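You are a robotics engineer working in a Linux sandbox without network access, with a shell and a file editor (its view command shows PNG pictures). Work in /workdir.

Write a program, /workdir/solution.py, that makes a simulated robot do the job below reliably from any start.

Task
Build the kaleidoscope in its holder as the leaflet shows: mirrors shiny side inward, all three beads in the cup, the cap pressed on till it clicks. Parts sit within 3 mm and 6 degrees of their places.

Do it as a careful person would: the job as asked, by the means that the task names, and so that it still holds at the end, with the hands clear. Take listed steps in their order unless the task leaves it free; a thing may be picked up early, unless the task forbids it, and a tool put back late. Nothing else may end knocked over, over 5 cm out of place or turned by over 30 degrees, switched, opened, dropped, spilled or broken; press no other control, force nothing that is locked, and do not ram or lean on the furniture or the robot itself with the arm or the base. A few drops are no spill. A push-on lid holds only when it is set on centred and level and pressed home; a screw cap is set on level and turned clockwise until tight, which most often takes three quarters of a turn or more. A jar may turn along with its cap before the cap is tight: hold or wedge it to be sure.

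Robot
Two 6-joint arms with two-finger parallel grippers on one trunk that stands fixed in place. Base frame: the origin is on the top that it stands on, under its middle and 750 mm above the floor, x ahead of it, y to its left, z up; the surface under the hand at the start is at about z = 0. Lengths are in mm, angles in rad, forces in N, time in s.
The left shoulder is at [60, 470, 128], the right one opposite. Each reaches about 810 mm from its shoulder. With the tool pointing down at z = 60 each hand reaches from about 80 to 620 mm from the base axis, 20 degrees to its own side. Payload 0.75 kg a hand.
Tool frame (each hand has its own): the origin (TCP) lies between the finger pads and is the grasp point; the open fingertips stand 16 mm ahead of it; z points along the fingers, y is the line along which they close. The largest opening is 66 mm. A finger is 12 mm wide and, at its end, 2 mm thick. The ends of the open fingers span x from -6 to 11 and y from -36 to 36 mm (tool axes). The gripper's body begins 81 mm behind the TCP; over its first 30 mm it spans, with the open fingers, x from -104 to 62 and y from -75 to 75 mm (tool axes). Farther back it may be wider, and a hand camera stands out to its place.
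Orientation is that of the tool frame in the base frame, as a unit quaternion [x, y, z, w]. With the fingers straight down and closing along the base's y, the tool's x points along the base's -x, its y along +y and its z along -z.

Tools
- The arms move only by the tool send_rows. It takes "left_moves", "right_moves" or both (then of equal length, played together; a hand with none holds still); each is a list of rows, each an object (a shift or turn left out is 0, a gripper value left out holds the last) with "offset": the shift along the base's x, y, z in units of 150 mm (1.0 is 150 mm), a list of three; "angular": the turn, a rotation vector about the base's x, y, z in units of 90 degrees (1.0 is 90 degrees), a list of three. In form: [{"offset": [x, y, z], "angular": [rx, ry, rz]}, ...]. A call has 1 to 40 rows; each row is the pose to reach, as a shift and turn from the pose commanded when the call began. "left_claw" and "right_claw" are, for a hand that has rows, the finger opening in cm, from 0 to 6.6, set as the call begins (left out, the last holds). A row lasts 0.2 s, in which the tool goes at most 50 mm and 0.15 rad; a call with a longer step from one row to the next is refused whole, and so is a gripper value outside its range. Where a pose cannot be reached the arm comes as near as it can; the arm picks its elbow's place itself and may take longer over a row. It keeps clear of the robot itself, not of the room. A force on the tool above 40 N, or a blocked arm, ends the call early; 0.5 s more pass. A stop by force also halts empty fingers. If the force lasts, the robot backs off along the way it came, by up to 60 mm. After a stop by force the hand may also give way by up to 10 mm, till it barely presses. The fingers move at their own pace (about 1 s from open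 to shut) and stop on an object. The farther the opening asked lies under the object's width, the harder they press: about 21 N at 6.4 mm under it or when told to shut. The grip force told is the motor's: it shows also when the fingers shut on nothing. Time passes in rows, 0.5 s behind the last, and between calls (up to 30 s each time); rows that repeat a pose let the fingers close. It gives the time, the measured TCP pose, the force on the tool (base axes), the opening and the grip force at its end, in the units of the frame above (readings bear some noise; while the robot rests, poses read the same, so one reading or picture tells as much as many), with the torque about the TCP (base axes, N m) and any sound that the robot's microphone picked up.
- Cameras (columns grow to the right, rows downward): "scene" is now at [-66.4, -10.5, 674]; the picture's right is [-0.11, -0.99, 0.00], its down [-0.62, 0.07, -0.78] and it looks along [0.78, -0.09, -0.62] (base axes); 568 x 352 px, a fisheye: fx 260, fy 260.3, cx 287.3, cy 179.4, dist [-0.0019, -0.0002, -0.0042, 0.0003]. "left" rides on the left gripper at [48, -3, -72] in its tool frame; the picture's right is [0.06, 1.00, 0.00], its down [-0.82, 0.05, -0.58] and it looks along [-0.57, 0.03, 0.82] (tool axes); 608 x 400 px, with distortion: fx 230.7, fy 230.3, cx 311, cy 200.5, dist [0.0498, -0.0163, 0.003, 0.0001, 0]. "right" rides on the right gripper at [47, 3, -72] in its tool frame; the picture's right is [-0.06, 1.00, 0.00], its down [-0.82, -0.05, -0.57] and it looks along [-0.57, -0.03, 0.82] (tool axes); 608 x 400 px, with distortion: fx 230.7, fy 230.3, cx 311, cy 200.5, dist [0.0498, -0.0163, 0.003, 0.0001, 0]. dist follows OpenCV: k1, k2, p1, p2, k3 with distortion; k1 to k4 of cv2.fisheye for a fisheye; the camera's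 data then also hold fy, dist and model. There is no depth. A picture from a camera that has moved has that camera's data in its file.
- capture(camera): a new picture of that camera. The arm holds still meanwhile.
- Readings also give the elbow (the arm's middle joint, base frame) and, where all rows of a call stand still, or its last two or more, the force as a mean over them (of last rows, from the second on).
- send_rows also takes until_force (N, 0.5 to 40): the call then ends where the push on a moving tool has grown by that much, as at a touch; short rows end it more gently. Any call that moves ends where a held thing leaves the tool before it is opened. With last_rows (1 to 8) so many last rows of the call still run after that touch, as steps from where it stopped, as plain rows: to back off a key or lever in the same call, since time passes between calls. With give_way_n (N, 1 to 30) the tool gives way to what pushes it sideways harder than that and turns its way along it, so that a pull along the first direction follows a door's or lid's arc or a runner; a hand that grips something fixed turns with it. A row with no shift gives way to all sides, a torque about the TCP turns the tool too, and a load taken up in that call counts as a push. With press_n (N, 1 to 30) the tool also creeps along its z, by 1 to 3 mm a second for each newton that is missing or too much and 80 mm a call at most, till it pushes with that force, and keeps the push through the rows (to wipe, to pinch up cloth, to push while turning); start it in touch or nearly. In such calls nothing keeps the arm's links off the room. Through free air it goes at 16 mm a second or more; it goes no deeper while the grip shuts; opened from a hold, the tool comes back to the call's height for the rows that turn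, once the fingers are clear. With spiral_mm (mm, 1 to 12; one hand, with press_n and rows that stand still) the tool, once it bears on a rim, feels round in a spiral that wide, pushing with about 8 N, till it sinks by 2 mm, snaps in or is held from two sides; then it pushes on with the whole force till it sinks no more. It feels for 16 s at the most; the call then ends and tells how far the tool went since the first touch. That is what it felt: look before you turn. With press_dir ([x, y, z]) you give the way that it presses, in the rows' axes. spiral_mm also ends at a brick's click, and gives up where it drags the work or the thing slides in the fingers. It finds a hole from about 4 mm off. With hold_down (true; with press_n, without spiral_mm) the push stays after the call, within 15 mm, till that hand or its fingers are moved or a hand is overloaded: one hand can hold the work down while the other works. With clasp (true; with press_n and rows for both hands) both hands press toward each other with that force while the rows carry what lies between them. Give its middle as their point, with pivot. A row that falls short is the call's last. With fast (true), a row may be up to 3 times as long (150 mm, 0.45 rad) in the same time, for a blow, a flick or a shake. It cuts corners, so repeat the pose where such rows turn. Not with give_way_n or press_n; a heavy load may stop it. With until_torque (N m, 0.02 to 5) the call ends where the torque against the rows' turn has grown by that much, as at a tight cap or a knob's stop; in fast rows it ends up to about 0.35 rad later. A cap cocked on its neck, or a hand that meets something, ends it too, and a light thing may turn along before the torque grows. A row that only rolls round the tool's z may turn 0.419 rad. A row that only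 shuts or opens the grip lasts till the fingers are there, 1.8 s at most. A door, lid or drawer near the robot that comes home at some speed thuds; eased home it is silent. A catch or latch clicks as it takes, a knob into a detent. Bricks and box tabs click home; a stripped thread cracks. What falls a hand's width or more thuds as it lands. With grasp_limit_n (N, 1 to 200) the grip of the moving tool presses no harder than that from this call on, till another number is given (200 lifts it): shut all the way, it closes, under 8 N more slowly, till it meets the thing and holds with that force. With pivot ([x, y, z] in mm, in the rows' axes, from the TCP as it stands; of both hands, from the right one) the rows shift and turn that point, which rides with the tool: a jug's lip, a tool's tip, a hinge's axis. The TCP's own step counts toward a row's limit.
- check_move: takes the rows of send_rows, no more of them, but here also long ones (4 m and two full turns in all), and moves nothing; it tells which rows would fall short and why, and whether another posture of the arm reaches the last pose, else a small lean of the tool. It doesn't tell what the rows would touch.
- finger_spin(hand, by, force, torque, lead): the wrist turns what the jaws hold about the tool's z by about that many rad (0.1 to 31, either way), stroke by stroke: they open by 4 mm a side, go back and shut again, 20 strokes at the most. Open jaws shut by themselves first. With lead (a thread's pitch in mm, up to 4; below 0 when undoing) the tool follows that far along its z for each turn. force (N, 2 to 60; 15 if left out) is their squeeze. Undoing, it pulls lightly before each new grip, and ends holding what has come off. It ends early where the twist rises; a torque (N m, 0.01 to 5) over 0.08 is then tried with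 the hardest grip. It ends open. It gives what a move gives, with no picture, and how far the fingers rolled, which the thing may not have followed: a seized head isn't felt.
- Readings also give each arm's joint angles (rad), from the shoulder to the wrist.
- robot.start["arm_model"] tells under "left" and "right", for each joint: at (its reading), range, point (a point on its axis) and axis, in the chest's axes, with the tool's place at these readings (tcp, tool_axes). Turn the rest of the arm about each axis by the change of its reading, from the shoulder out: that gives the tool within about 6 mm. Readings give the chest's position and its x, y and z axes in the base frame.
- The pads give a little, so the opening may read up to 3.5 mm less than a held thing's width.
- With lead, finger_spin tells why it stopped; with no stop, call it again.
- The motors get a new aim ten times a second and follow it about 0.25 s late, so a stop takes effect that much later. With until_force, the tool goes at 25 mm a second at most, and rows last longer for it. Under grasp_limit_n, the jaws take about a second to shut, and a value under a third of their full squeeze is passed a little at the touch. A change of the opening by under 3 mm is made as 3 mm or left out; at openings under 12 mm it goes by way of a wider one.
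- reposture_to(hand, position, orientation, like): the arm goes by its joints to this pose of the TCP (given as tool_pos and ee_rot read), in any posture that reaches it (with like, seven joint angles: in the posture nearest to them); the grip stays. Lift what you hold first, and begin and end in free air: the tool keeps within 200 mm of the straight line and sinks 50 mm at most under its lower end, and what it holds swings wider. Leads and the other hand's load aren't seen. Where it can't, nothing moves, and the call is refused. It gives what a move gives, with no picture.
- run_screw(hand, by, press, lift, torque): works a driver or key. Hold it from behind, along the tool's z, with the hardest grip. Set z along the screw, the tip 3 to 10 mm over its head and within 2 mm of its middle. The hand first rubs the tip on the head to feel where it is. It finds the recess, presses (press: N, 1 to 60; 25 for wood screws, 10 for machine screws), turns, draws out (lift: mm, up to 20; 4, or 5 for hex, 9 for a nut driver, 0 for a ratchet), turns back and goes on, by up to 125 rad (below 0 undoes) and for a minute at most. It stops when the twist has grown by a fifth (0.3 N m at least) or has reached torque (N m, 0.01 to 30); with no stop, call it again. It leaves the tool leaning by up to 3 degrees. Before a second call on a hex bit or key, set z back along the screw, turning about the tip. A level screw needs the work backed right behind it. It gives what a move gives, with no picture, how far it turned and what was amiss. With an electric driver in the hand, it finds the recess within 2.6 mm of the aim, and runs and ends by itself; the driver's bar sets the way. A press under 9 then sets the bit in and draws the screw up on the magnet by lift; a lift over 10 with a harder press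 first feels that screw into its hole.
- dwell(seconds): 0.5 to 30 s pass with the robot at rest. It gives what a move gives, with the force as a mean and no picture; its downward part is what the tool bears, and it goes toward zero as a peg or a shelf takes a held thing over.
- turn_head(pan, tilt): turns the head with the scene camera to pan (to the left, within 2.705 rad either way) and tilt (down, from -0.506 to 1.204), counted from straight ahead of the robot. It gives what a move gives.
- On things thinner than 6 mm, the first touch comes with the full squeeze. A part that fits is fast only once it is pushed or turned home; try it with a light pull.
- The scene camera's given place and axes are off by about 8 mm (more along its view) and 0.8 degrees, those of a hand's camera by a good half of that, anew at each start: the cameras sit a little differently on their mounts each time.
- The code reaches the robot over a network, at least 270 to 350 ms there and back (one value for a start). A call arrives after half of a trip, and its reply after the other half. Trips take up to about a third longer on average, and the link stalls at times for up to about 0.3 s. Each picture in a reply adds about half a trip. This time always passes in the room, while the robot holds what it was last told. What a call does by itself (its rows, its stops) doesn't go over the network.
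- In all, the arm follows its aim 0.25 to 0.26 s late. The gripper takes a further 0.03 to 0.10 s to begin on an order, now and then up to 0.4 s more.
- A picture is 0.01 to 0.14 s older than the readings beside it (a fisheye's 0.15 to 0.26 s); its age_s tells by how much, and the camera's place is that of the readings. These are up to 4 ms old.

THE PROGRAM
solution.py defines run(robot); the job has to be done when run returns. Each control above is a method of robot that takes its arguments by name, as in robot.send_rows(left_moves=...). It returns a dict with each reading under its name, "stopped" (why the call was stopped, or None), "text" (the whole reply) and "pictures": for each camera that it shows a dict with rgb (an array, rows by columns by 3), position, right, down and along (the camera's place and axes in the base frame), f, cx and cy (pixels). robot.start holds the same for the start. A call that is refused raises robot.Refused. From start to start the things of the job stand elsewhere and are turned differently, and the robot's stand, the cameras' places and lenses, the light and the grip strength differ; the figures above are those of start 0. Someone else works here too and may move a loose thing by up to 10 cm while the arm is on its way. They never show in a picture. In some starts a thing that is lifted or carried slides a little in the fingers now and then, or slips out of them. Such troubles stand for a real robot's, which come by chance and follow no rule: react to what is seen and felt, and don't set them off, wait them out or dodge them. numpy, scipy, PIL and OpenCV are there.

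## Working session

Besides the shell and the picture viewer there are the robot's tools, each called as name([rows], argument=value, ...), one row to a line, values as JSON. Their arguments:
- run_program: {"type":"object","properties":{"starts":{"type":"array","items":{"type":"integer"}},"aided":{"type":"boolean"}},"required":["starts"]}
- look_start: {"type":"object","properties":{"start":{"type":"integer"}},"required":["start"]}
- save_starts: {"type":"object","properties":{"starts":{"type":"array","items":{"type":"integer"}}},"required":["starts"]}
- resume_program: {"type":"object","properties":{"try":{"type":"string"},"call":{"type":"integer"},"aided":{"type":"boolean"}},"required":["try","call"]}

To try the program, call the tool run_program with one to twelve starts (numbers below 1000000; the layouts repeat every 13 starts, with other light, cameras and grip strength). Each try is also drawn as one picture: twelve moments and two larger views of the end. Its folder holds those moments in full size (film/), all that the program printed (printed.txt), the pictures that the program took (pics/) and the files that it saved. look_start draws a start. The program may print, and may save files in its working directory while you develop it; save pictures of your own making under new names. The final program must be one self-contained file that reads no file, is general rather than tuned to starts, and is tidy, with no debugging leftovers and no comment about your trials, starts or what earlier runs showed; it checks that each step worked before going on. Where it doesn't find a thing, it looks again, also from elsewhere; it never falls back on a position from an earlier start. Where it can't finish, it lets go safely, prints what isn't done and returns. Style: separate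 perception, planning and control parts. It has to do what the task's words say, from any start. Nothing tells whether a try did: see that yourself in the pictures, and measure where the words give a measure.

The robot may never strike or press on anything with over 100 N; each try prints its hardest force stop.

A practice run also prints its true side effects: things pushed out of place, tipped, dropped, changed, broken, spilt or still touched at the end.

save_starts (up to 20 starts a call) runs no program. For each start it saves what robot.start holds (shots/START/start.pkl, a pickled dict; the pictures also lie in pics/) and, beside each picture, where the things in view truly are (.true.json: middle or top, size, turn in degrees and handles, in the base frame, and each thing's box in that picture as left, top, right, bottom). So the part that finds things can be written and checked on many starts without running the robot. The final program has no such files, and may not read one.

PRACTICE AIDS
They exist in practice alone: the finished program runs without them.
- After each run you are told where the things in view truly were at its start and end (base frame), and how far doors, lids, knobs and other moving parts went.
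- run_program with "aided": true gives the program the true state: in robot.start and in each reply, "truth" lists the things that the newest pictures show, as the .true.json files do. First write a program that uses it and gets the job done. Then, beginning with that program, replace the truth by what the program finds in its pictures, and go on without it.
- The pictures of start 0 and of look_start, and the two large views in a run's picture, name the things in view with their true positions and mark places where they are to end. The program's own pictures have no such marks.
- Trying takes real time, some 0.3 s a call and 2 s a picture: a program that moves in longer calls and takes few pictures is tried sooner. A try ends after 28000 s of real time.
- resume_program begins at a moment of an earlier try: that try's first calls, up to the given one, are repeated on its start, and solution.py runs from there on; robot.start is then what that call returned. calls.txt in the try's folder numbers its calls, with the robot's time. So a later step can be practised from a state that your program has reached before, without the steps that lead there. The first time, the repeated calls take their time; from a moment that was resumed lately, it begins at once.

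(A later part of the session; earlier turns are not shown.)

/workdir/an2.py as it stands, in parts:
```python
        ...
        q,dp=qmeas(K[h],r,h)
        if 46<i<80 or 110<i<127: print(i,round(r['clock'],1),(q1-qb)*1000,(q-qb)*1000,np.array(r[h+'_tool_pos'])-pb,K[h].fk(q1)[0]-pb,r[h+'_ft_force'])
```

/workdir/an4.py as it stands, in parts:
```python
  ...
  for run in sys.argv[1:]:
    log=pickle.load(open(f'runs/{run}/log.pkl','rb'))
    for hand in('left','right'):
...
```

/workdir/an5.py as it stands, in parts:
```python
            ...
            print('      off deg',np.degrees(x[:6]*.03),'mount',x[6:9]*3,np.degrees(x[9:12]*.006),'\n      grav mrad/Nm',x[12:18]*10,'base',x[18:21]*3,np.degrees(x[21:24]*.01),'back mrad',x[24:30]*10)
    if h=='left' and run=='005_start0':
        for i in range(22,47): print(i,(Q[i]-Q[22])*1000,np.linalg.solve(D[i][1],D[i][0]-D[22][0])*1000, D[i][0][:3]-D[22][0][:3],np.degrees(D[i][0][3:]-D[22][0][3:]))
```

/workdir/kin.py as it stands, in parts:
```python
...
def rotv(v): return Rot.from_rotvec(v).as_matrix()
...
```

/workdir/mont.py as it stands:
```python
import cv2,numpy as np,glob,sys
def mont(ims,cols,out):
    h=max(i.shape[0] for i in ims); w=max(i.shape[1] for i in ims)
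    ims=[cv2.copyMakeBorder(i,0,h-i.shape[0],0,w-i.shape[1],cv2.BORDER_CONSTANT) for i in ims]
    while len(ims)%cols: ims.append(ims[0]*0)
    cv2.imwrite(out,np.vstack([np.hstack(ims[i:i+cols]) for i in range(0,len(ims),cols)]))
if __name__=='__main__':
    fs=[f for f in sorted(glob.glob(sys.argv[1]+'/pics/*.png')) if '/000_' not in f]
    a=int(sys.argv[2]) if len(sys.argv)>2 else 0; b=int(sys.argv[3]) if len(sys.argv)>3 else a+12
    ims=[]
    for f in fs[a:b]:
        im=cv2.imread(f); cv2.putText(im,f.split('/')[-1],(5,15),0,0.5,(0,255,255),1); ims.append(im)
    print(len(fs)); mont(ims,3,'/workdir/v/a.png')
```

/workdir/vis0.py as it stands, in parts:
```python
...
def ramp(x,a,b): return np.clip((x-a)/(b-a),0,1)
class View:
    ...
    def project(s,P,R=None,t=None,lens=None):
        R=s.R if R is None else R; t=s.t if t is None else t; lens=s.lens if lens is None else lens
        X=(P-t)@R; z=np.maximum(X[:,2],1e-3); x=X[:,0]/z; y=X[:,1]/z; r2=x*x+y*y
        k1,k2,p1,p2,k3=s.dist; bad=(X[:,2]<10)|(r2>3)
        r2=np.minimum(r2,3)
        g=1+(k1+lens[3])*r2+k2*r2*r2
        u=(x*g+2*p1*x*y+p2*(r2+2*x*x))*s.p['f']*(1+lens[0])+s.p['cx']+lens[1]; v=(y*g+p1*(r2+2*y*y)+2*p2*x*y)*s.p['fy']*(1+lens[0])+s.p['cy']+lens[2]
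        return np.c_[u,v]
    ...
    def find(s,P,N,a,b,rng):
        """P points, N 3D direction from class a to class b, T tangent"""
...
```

View /workdir/v/a.png

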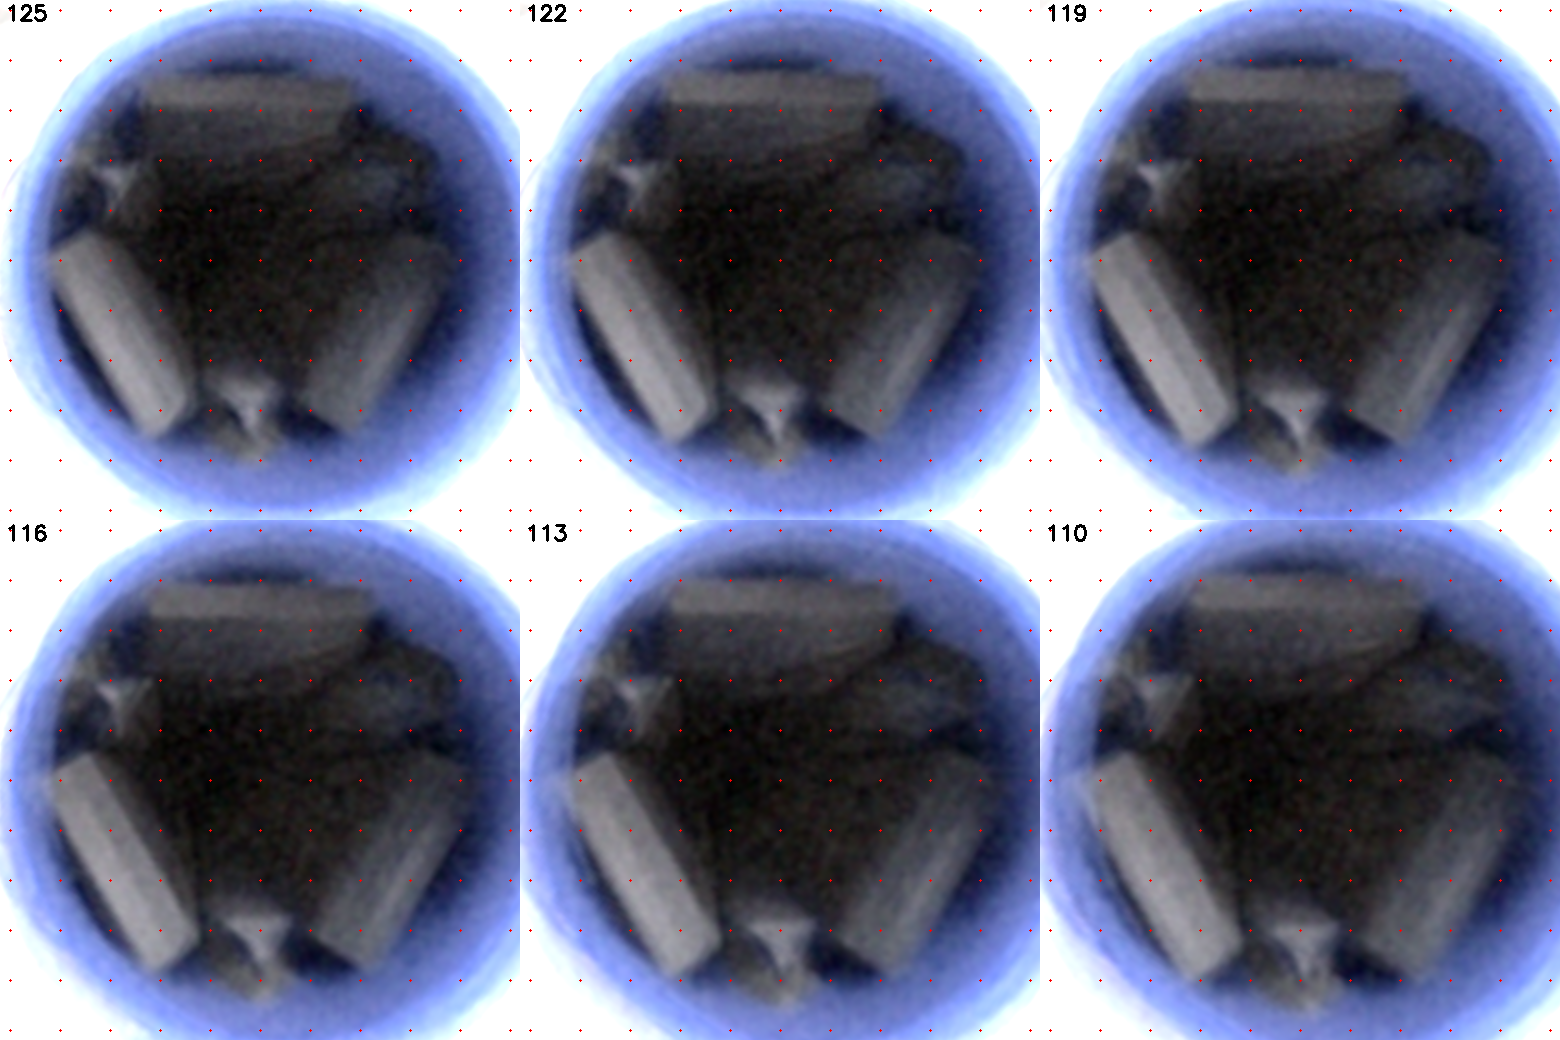

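```bash
cd /workdir; cat > an7.py <<'E'
from vis0 import *
from scipy.optimize import least_squares
import glob
# edge points of the dark fingers near their tips, then joint fit of 3D lines and mounts
def contour(p):
    g=cv2.GaussianBlur(p['rgb'].astype(np.float32).mean(2),(0,0),0.7)
    return g
def nominal(p,r,h):
    R=Rot.from_quat(r[h+'_ee_rot']).as_matrix(); v=View(p)
    return R.T@v.R,R.T@(v.t-np.array(r[h+'_tool_pos']))
sets=[]
log=pickle.load(open('runs/006_start1/log.pkl','rb'))
for h in('left','right'): sets.append((h,[(p,r) for hh,p,r,_ in log[:10] if hh==h],None))
prior={('005_start0','left'):[-4.07,-.35,-1.79,-.15,-.26,.01],('005_start0','right'):[6.5,-3.45,-2.38,-.19,-.08,.11],('005_start5','left'):[4.79,1.39,-4.21,.09,.41,.02],('005_start5','right'):[3.31,1.93,5.9,.04,.47,-.26]}
for run in('005_start0','005_start5'):
    log=pickle.load(open(f'runs/{run}/log.pkl','rb'))
    for h in('left','right'): sets.append((h,[(p,r) for hh,p,r,_ in log if hh==h][10:14],np.array(prior[run,h])))
# lines: (x,y,z) at two ends, y outward from the inner face
L=np.array([[[6,3,14],[20,16,-19]],[[-5,0,16],[5,0,16]],[[-5,0,15],[-20,1,-19]]],float)
L=np.array([[[6,2,16],[22,15,-20]],[[5,0,16],[-5,0,16]],[[-5,0,16],[-21,1,-20]]],float)
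OUT=np.array([[1,0,.5],[0,-1,.5],[-1,-1,0]],float)
def pts(L,w):
    A=[]
    for sg in(1,-1):
        for k,(a,b) in enumerate(L):
            f=np.linspace(.1,1,16) if k!=1 else np.linspace(.25,.75,4)
            S=np.array([1,sg,1]); P=(a+f[:,None]*(b-a)+[0,w/2,0])*S
            A.append((P,np.tile((b-a)*S/np.linalg.norm(b-a),(len(f),1)),np.tile(OUT[k]*S,(len(f),1))))
    return [np.vstack(a) for a in zip(*A)]
V=[];M=np.zeros((len(sets),6))
for i,(h,S,pr) in enumerate(sets):
    Rn,tn=nominal(*S[0],h); print(h,tn,Rn.ravel())
    if pr is not None: M[i]=pr
    for p,r in S:
        v=View(p); v.ref=np.percentile(v.rgb[:150].reshape(-1,3),50,axis=0); l=cv2.GaussianBlur(v.rgb,(0,0),.8).mean(2)/v.ref.mean()
        v.m=dict(dark=ramp(l,.6,.45),lit=ramp(l,.5,.65)); V.append((i,v,Rn,tn,r[h+'_grip_width']))
L0=L.copy()
for rng in(25,15,8,4,3,2):
    obs=[]
    for i,v,Rn,tn,w in V:
        v.R,v.t=rotv(np.radians(M[i,3:]))@Rn,tn+M[i,:3]
        P,T,N=pts(L,w); obs.append(v.find(P,(T,N),'dark','lit',rng))
    def f(x):
        LL=x[:18].reshape(3,2,3); MM=x[18:].reshape(-1,6); r=[]
        for (i,v,Rn,tn,w),(ok,q,n) in zip(V,obs):
            r.append(((v.project(pts(LL,w)[0],rotv(np.radians(MM[i,3:]))@Rn,tn+MM[i,:3])-q)*n).sum(1)[ok]/max(.3,rng/8))
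        r=np.concatenate(r); r=np.sign(r)*np.sqrt(np.log1p(r*r))
        pr=[(MM[i]-(0 if s[2] is None else s[2]))/(np.array([4,4,4,.3,.3,.3]) if s[2] is None else np.array([.3,.3,.3,.15,.15,.15])) for i,s in enumerate(sets)]
        return np.r_[r,np.ravel(pr),((LL-L0)/np.array([3,3,.3])).ravel()]
    s=least_squares(f,np.r_[L.ravel(),M.ravel()],max_nfev=15); L=s.x[:18].reshape(3,2,3); M=s.x[18:].reshape(-1,6)
    print(rng,np.mean([o[0].mean() for o in obs]),np.median(np.abs(s.fun))*max(.3,rng/8))
print(L.reshape(3,6)); print(M)
from mont import mont
ims=[]
for (i,v,Rn,tn,w),(ok,q,n) in list(zip(V,obs))[::3]:
    v.obs=(0,q[ok]); im=cv2.resize(np.ascontiguousarray(v.p['rgb'][...,::-1]),None,fx=2,fy=2)
    for p in v.project(pts(L,w)[0]): cv2.circle(im,(int(p[0]*2+1),int(p[1]*2+1)),2,(0,255,0),-1)
    ims.append(im[240:640,300:900])
mont(ims,3,'v/a.png')
E
python3 an7.py
```

```text
left [ 47.06  -2.27 -71.96] [ 0.06 -0.82 -0.57  1.    0.05  0.03  0.   -0.57  0.82]
right [ 47.48   3.53 -71.32] [-0.06 -0.82 -0.57  1.   -0.05 -0.03  0.   -0.57  0.82]
left [ 47.09  -2.49 -71.47] [ 0.06 -0.81 -0.58  1.    0.05  0.04 -0.   -0.58  0.82]
right [ 47.31   3.04 -71.15] [-0.06 -0.81 -0.58  1.   -0.05 -0.03 -0.   -0.58  0.82]
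left [ 48.04  -2.46 -72.15] [ 0.06 -0.81 -0.58  1.    0.05  0.04 -0.   -0.58  0.82]
right [ 47.52   2.12 -71.44] [-0.06 -0.81 -0.58  1.   -0.05 -0.03  0.   -0.58  0.81]
25 0.9652777777777779 0.3408062739570203
15 0.969551282051282 0.1448662815351883
8 0.9588675213675213 0.1127198668435249
4 0.9540598290598289 0.09570134164322545
3 0.954594017094017 0.08395492768032127
2 0.9529914529914529 0.07870544040433348
[[  8.82   2.14  16.01  16.16  17.83 -20.  ]
 [  2.6   -0.77  16.39  -3.74   0.53  15.83]
 [ -1.57  -0.03  15.99 -14.48   3.59 -20.03]]
[[ 1.73  2.24  3.71 -0.29 -0.38 -0.01]
 [ 0.09 -0.92 -4.02 -0.27  0.11  0.49]
 [-3.26 -0.81 -1.95 -0.32 -0.32  0.4 ]
 [ 6.55 -3.66 -3.26  0.03 -0.12  0.41]
 [ 4.2   0.38 -4.05  0.11  0.34 -0.3 ]
 [ 2.97  3.16  6.59  0.03  0.65 -0.01]]
```

View /workdir/v/a.png

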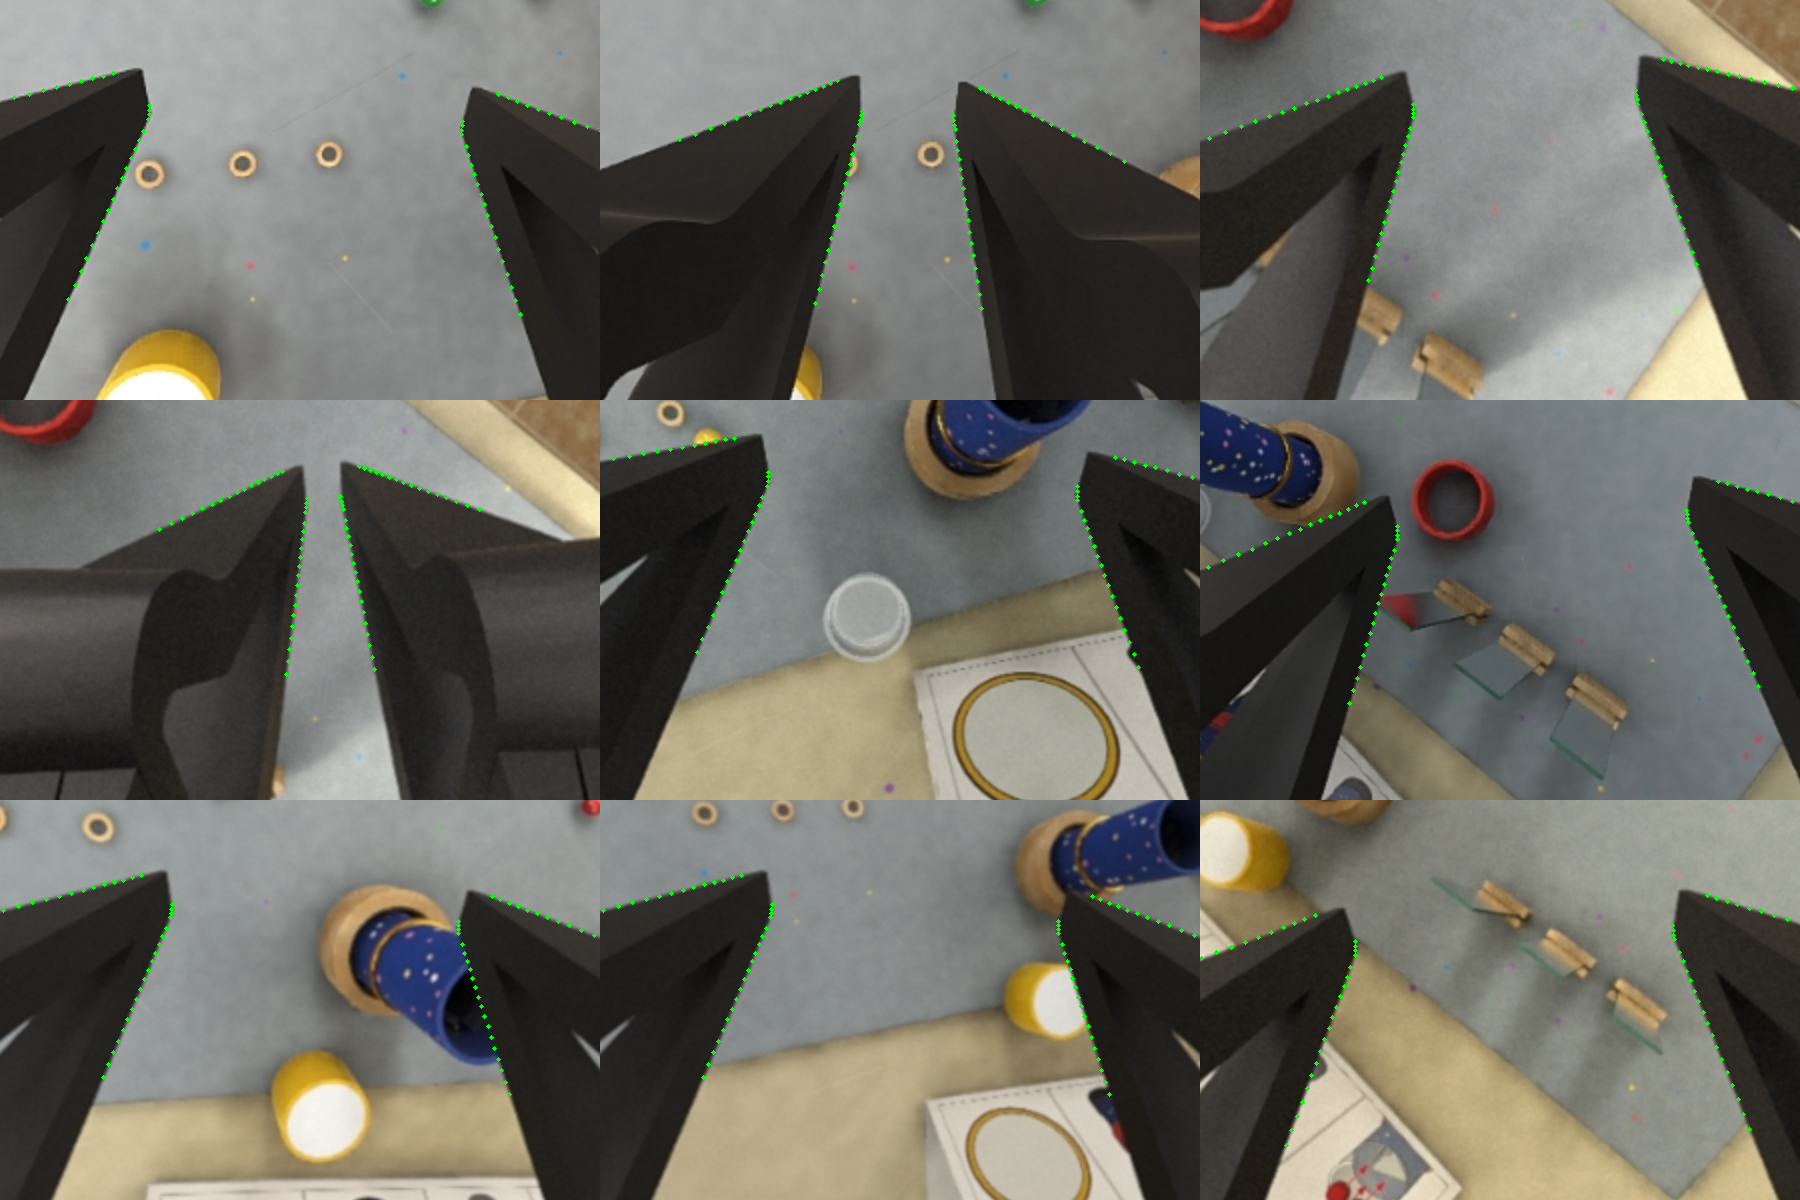

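```bash
cd /workdir; ls; cat kin.py; cat ex.py; cat solution.py; cat vis0.py
```

```text
__pycache__
an1.py
an2.py
an3.py
an4.py
an5.py
an6.py
an7.py
col.py
ex.py
kin.py
mont.py
pics
poses.pkl
runs
shots
solution.py
start0
tab.py
v
vis0.py
import numpy as np
from scipy.spatial.transform import Rotation as Rot
def rotv(v): return Rot.from_rotvec(v).as_matrix()
def logr(R): return Rot.from_matrix(R).as_rotvec()
def Rx(a): return rotv([np.radians(a),0,0])
def Ry(a): return rotv([0,np.radians(a),0])
def Rz(a): return rotv([0,0,np.radians(a)])
DOWN=np.diag([-1.,1,-1])
def tool(az,lean,roll):
    return Rz(az)@Ry(-lean)@DOWN@Rz(roll)
class Kin:
    def __init__(s,start,h):
        m=start['arm_model'][h]; idx=[0,1,3,4,5,6]
        C=np.array(start['chest axes']).T; c=np.array(start['chest position'])
        s.at=np.array(m['at'])[idx]; s.rng=np.array(m['range'])[idx]
        s.pt=np.array(m['point'])[idx]@C.T+c; ax=np.array(m['axis'])[idx]@C.T; s.ax=ax/np.linalg.norm(ax,axis=1)[:,None]
        s.tcp=C@np.array(m['tcp'])+c; s.R=Rot.from_matrix(C@np.array(m['tool_axes']).T).as_matrix()
    def fk(s,q,full=False):
        R=np.eye(3); t=np.zeros(3); P=[];A=[]
        for i in range(6):
            p=R@s.pt[i]+t; a=R@s.ax[i]; P.append(p);A.append(a)
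            Q=rotv(a*(q[i]-s.at[i])); R=Q@R; t=Q@(t-p)+p
        if full: return R@s.tcp+t,R@s.R,np.array(P),np.array(A)
        return R@s.tcp+t,R@s.R
    def ik(s,p,R,q,it=60):
        q=np.array(q,float)
        for _ in range(it):
            p0,R0,P,A=s.fk(q,True)
            e=np.r_[p-p0,200*logr(R@R0.T)]
            if np.linalg.norm(e)<0.05: break
            J=np.vstack([np.cross(A,p0-P).T,200*A.T])
            d=np.linalg.solve(J.T@J+100*np.eye(6),J.T@e)
            d*=min(1,0.4/np.abs(d).max())
            q=np.clip(q+d,s.rng[:,0],s.rng[:,1])
        return q,np.linalg.norm(e)
import sys; sys.path.insert(0,'/workdir')
from kin import *
import json,pickle
np.set_printoptions(precision=2,suppress=True,linewidth=150)
class Ex:
    def __init__(s,robot):
        s.r=robot; s.k={h:Kin(robot.start,h) for h in('left','right')}; s.last=robot.start; s.log=[]
    def q(s,h): return np.array(s.last[h+'_joint angles'])[[0,1,3,4,5,6]]
    def solve(s,h,p,R,j7=None):
        best=None
        for a in ([-2.5,0,2.5] if j7 is None else [j7]):
            q0=s.q(h).copy(); q0[1:]=[0.3,1,0,1.2,a]
            q,e=s.k[h].ik(np.array(p,float),R,q0)
            c=e*10+np.abs(q-s.q(h)).sum()
            if best is None or c<best[0]: best=(c,q,e)
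        return best[1:]
    def to(s,h,p,R,j7=None):
        q,e=s.solve(h,p,R,j7)
        print('to',h,p,q,round(e,1))
        if e>1: print('UNREACH'); return
        try:
            s.last=s.r.reposture_to(hand=h,position=[float(a) for a in p],orientation=list(Rot.from_matrix(R).as_quat()),like=list(np.insert(q,2,0)))
            print('   ',s.last['clock'],s.last[h+'_tool_pos'],s.q(h),s.last[h+'_ft_force'],s.last['stopped'])
        except s.r.Refused as e: print('refused',e)
    def snap(s,h):
        r=s.r.capture(camera=h)
        s.log.append((h,r['pictures'][h],{k:v for k,v in s.last.items() if k!='pictures'},r.get('truth')))
        pickle.dump(s.log,open('log.pkl','wb'))
    def sync(s,h,p,R,j7=None):
        s.to(h,p,R,j7); s.cmd=getattr(s,'cmd',{}); s.cmd[h]=s.solve(h,p,R,j7)[0]
    def goq(s,h,q,claw=None,hold=0,step=40,**kw):
        k=s.k[h]; q0=s.cmd[h]
        p0,R0=k.fk(q0); n=1
        while True:
            P=[k.fk(q0+(q-q0)*i/n) for i in range(n+1)]
            if all(np.linalg.norm(P[i+1][0]-P[i][0])<step and np.linalg.norm(logr(P[i+1][1]@P[i][1].T))<0.14 for i in range(n)): break
            n+=1
        P=P[1:]+[P[-1]]*hold
        while P:
            c,P=P[:20],P[20:]
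            rows=[dict(offset=list((p-p0)/150),angular=list(logr(R@R0.T)/(np.pi/2))) for p,R in c]
            a={h+'_moves':rows}; a.update(kw)
            if claw is not None: a[h+'_claw']=claw
            s.last=s.r.send_rows(**a); p0,R0=c[-1]
            if s.last['stopped'] or 'reach' in s.last['text']: print('!!',s.last['stopped'],[l for l in s.last['text'].split('\n') if 'reach' in l])
        s.cmd[h]=np.array(q)
        s.mv=getattr(s,'mv',[]); s.mv.append((h,q0,np.array(q),{k:v for k,v in s.last.items() if k not in('pictures','text')}))
        pickle.dump((s.r.start,s.mv),open('mv.pkl','wb'))
    def go(s,h,p,R,j7=None,**kw):
        q,e=s.solve(h,p,R,j7)
        if e>1: print('UNREACH',h,p,q); return False
        s.goq(h,q,**kw); return True
import sys; sys.path.insert(0,'/workdir')
from ex import *
def run(robot):
    e=Ex(robot)
    e.sync('right',[380,-330,280],tool(20,10,0))
    e.sync('left',[400,300,280],tool(-20,10,0))
    for y,z in((250,260),(150,260)):
      e.go('left',[480,y,z],tool(-25,35,160),-2.5); e.snap('left')
      e.go('right',[480,-y,z],tool(25,35,150),2.5); e.snap('right')
    e.go('left',[420,200,290],tool(-60,40,0),0)
    e.go('left',[440,70,280],tool(-65,45,0),0)
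    for roll,w in((150,6.6),(120,6.6),(80,6.6),(30,6.6),(-10,6.6),(-10,0),(-60,0),(-100,0),(-100,6.6)):
        e.go('right',[500,-110,215],tool(10,25,roll),roll/57,claw=w,hold=3); e.snap('left'); e.snap('right')
import cv2,numpy as np,pickle,sys
from kin import *
from scipy.ndimage import map_coordinates
np.set_printoptions(precision=2,suppress=True,linewidth=170)
def ramp(x,a,b): return np.clip((x-a)/(b-a),0,1)
class View:
    def __init__(s,p):
        s.p=p; s.rgb=p['rgb'].astype(np.float32); s.h,s.w=s.rgb.shape[:2]
        s.R=Rot.from_matrix(np.array([p['right'],p['down'],p['along']]).T).as_matrix(); s.t=np.array(p['position'],float)
        s.R0,s.t0=s.R.copy(),s.t.copy(); s.lens=np.zeros(4)
        s.dist=np.array(p['dist'])
    def project(s,P,R=None,t=None,lens=None):
        R=s.R if R is None else R; t=s.t if t is None else t; lens=s.lens if lens is None else lens
        X=(P-t)@R; z=np.maximum(X[:,2],1e-3); x=X[:,0]/z; y=X[:,1]/z; r2=x*x+y*y
        k1,k2,p1,p2,k3=s.dist; bad=(X[:,2]<10)|(r2>3)
        r2=np.minimum(r2,3)
        g=1+(k1+lens[3])*r2+k2*r2*r2
        u=(x*g+2*p1*x*y+p2*(r2+2*x*x))*s.p['f']*(1+lens[0])+s.p['cx']+lens[1]; v=(y*g+p1*(r2+2*y*y)+2*p2*x*y)*s.p['fy']*(1+lens[0])+s.p['cy']+lens[2]
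        return np.c_[u,v]
    def inside(s,P,m=3):
        X=(P-s.t)@s.R; px=s.project(P)
        return (X[:,2]>10)&(X[:,0]**2+X[:,1]**2<2.9*X[:,2]**2)&(px[:,0]>m)&(px[:,0]<s.w-1-m)&(px[:,1]>m)&(px[:,1]<s.h-1-m)
    def classes(s,pts):
        sm=cv2.GaussianBlur(s.rgb,(0,0),0.8)
        px=s.project(pts)[s.inside(pts)].astype(int); c=sm[px[:,1],px[:,0]]; L=c.mean(1)
        c=c[L>0.55*np.percentile(L,80)]; w=np.log(c[:,0]+1)-np.log(c[:,2]+1)
        c=c[np.abs(w-np.percentile(w,25))<0.1]; s.ref=np.median(c,0)
        n=sm/s.ref+0.03; lg=np.log(n); s.L=n.mean(2); s.u=lg[...,0]-lg[...,1]; s.v=lg[...,2]-lg[...,1]
        warm=s.u-s.v; lit=ramp(s.L,0.3,0.45)
        s.m=dict(board=lit*ramp(np.hypot(s.u,s.v),0.22,0.12),warm=ramp(warm,0.15,0.3)*ramp(s.L,0.2,0.35),
            blue=ramp(s.v-s.u/2,0.25,0.45), red=ramp(s.u,0.55,0.8), lit=lit, yellow=ramp(-s.v,0.7,1.0)*ramp(s.u,0.7,0.5)*lit,
            wood=ramp(warm,0.4,0.6)*ramp(s.u,0.7,0.55)*ramp(s.L,0.2,0.35))
        s.m['other']=np.maximum(s.m['board'],s.m['warm'])
    def find(s,P,N,a,b,rng):
        """P points, N 3D direction from class a to class b, T tangent"""
        P,T,N=P,N[0],N[1]
        px=s.project(P); tg=s.project(P+0.1*T)-px; n=np.c_[-tg[:,1],tg[:,0]]; n/=np.linalg.norm(n,axis=1)[:,None]+1e-12
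        n*=np.sign(((s.project(P+0.1*N)-px)*n).sum(1))[:,None]
        d=np.arange(-rng-3,rng+3.01,0.5); tt=np.c_[n[:,1],-n[:,0]]
        G=(px[:,None]+d[None,:,None]*n[:,None]).astype(np.float32)
        look=lambda im,o=0:cv2.remap(im,(G+o*tt[:,None]).astype(np.float32),None,cv2.INTER_LINEAR,borderMode=cv2.BORDER_CONSTANT)
        c=(look(s.rgb,-1)+look(s.rgb)+look(s.rgb,1))/3/s.ref
        ma,mb=look(s.m[a].astype(np.float32)),look(s.m[b].astype(np.float32))
        g=np.linalg.norm(c[:,4:]-c[:,:-4],axis=2)[:,3:-3]
        cl=(ma[:,:-10]*mb[:,10:])
        dd=d[5:-5]
        pk=np.zeros_like(g,bool); pk[:,1:-1]=(g[:,1:-1]>=g[:,:-2])&(g[:,1:-1]>g[:,2:])
        sc=pk*np.minimum(g,0.4)*cl*np.exp(-0.5*(dd/(rng+1))**2)
        i=sc.argmax(1).clip(1,len(dd)-2); r=np.arange(len(P))
        g0,g1,g2=g[r,i-1],g[r,i],g[r,i+1]
        off=dd[i]+0.25*(g0-g2)/np.minimum(g0-2*g1+g2,-1e-6)
        ok=(sc[r,i]>0.04)&(cl[r,i]>0.3)&s.inside(P)
        return ok,px+off[:,None]*n,n
def seg(a,b,out,step):
    a,b=np.array(a,float),np.array(b,float); n=max(2,int(np.linalg.norm(b-a)/step)); f=(np.arange(n)+.5)/n
    T=(b-a)/np.linalg.norm(b-a)
    return a+f[:,None]*(b-a),np.tile(T,(n,1)),np.tile(np.array(out,float),(n,1))
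def rect(x0,x1,y0,y1,z,step):
    S=[seg([x0,y0,z],[x0,y1,z],[-1,0,0],step),seg([x1,y0,z],[x1,y1,z],[1,0,0],step),seg([x0,y0,z],[x1,y0,z],[0,-1,0],step),seg([x0,y1,z],[x1,y1,z],[0,1,0],step)]
    return [np.vstack(a) for a in zip(*S)]
def circ(c,r,n):
    a=np.arange(n)*2*np.pi/n; N=np.c_[np.cos(a),np.sin(a),0*a]
    return np.array(c)+r*N,np.c_[-N[:,1],N[:,0],0*a],N
def lsq(f,x,sig,it=4,c=1.0):
    x=np.array(x,float); x0=np.zeros_like(x); sig=np.array(sig,float)
    for _ in range(it):
        r=f(x); J=np.array([(f(x+np.eye(len(x))[i]*sig[i]*1e-3)-r)/1e-3 for i in range(len(x))]).T
        w=1/(1+(r/c)**2)/c**2
        H=J.T@(J*w[:,None])+np.eye(len(x))
        x=x-sig*np.linalg.solve(H,J.T@(w*r)+(x-x0)/sig)
    return x,np.linalg.inv(H)*np.outer(sig,sig)
def cyl(eye,c,r,z0,z1,n=36,step=6,top=True,bottom=True,sides=True):
    """silhouette of an upright cylinder"""
    out=[]
    for z,use,far in((z1,top,True),(z0,bottom,False)):
        P,T,N=circ([c[0],c[1],z],r,n); back=((eye-P)*N).sum(1)<0
        cap=eye[2]>z if far else eye[2]<z
        k=back if cap else ~back
        if use: out.append((P[k],T[k],N[k] if True else N[k]))
        if use: 
            e=out[-1]; out[-1]=(e[0],e[1],e[2]*abs(eye[2]-z)/100+np.array([0,0,1 if far else -1]))
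    d=eye[:2]-np.array(c[:2]); D=np.linalg.norm(d)
    if D>r and sides:
        for sg in(1,-1):
            a=np.arctan2(d[1],d[0])+sg*np.arccos(r/D); N=np.array([np.cos(a),np.sin(a),0]); b=np.array([c[0],c[1],0])+r*N
            out.append(seg(b+[0,0,z0],b+[0,0,z1],N,step))
    return [np.vstack(a) for a in zip(*out)]
```

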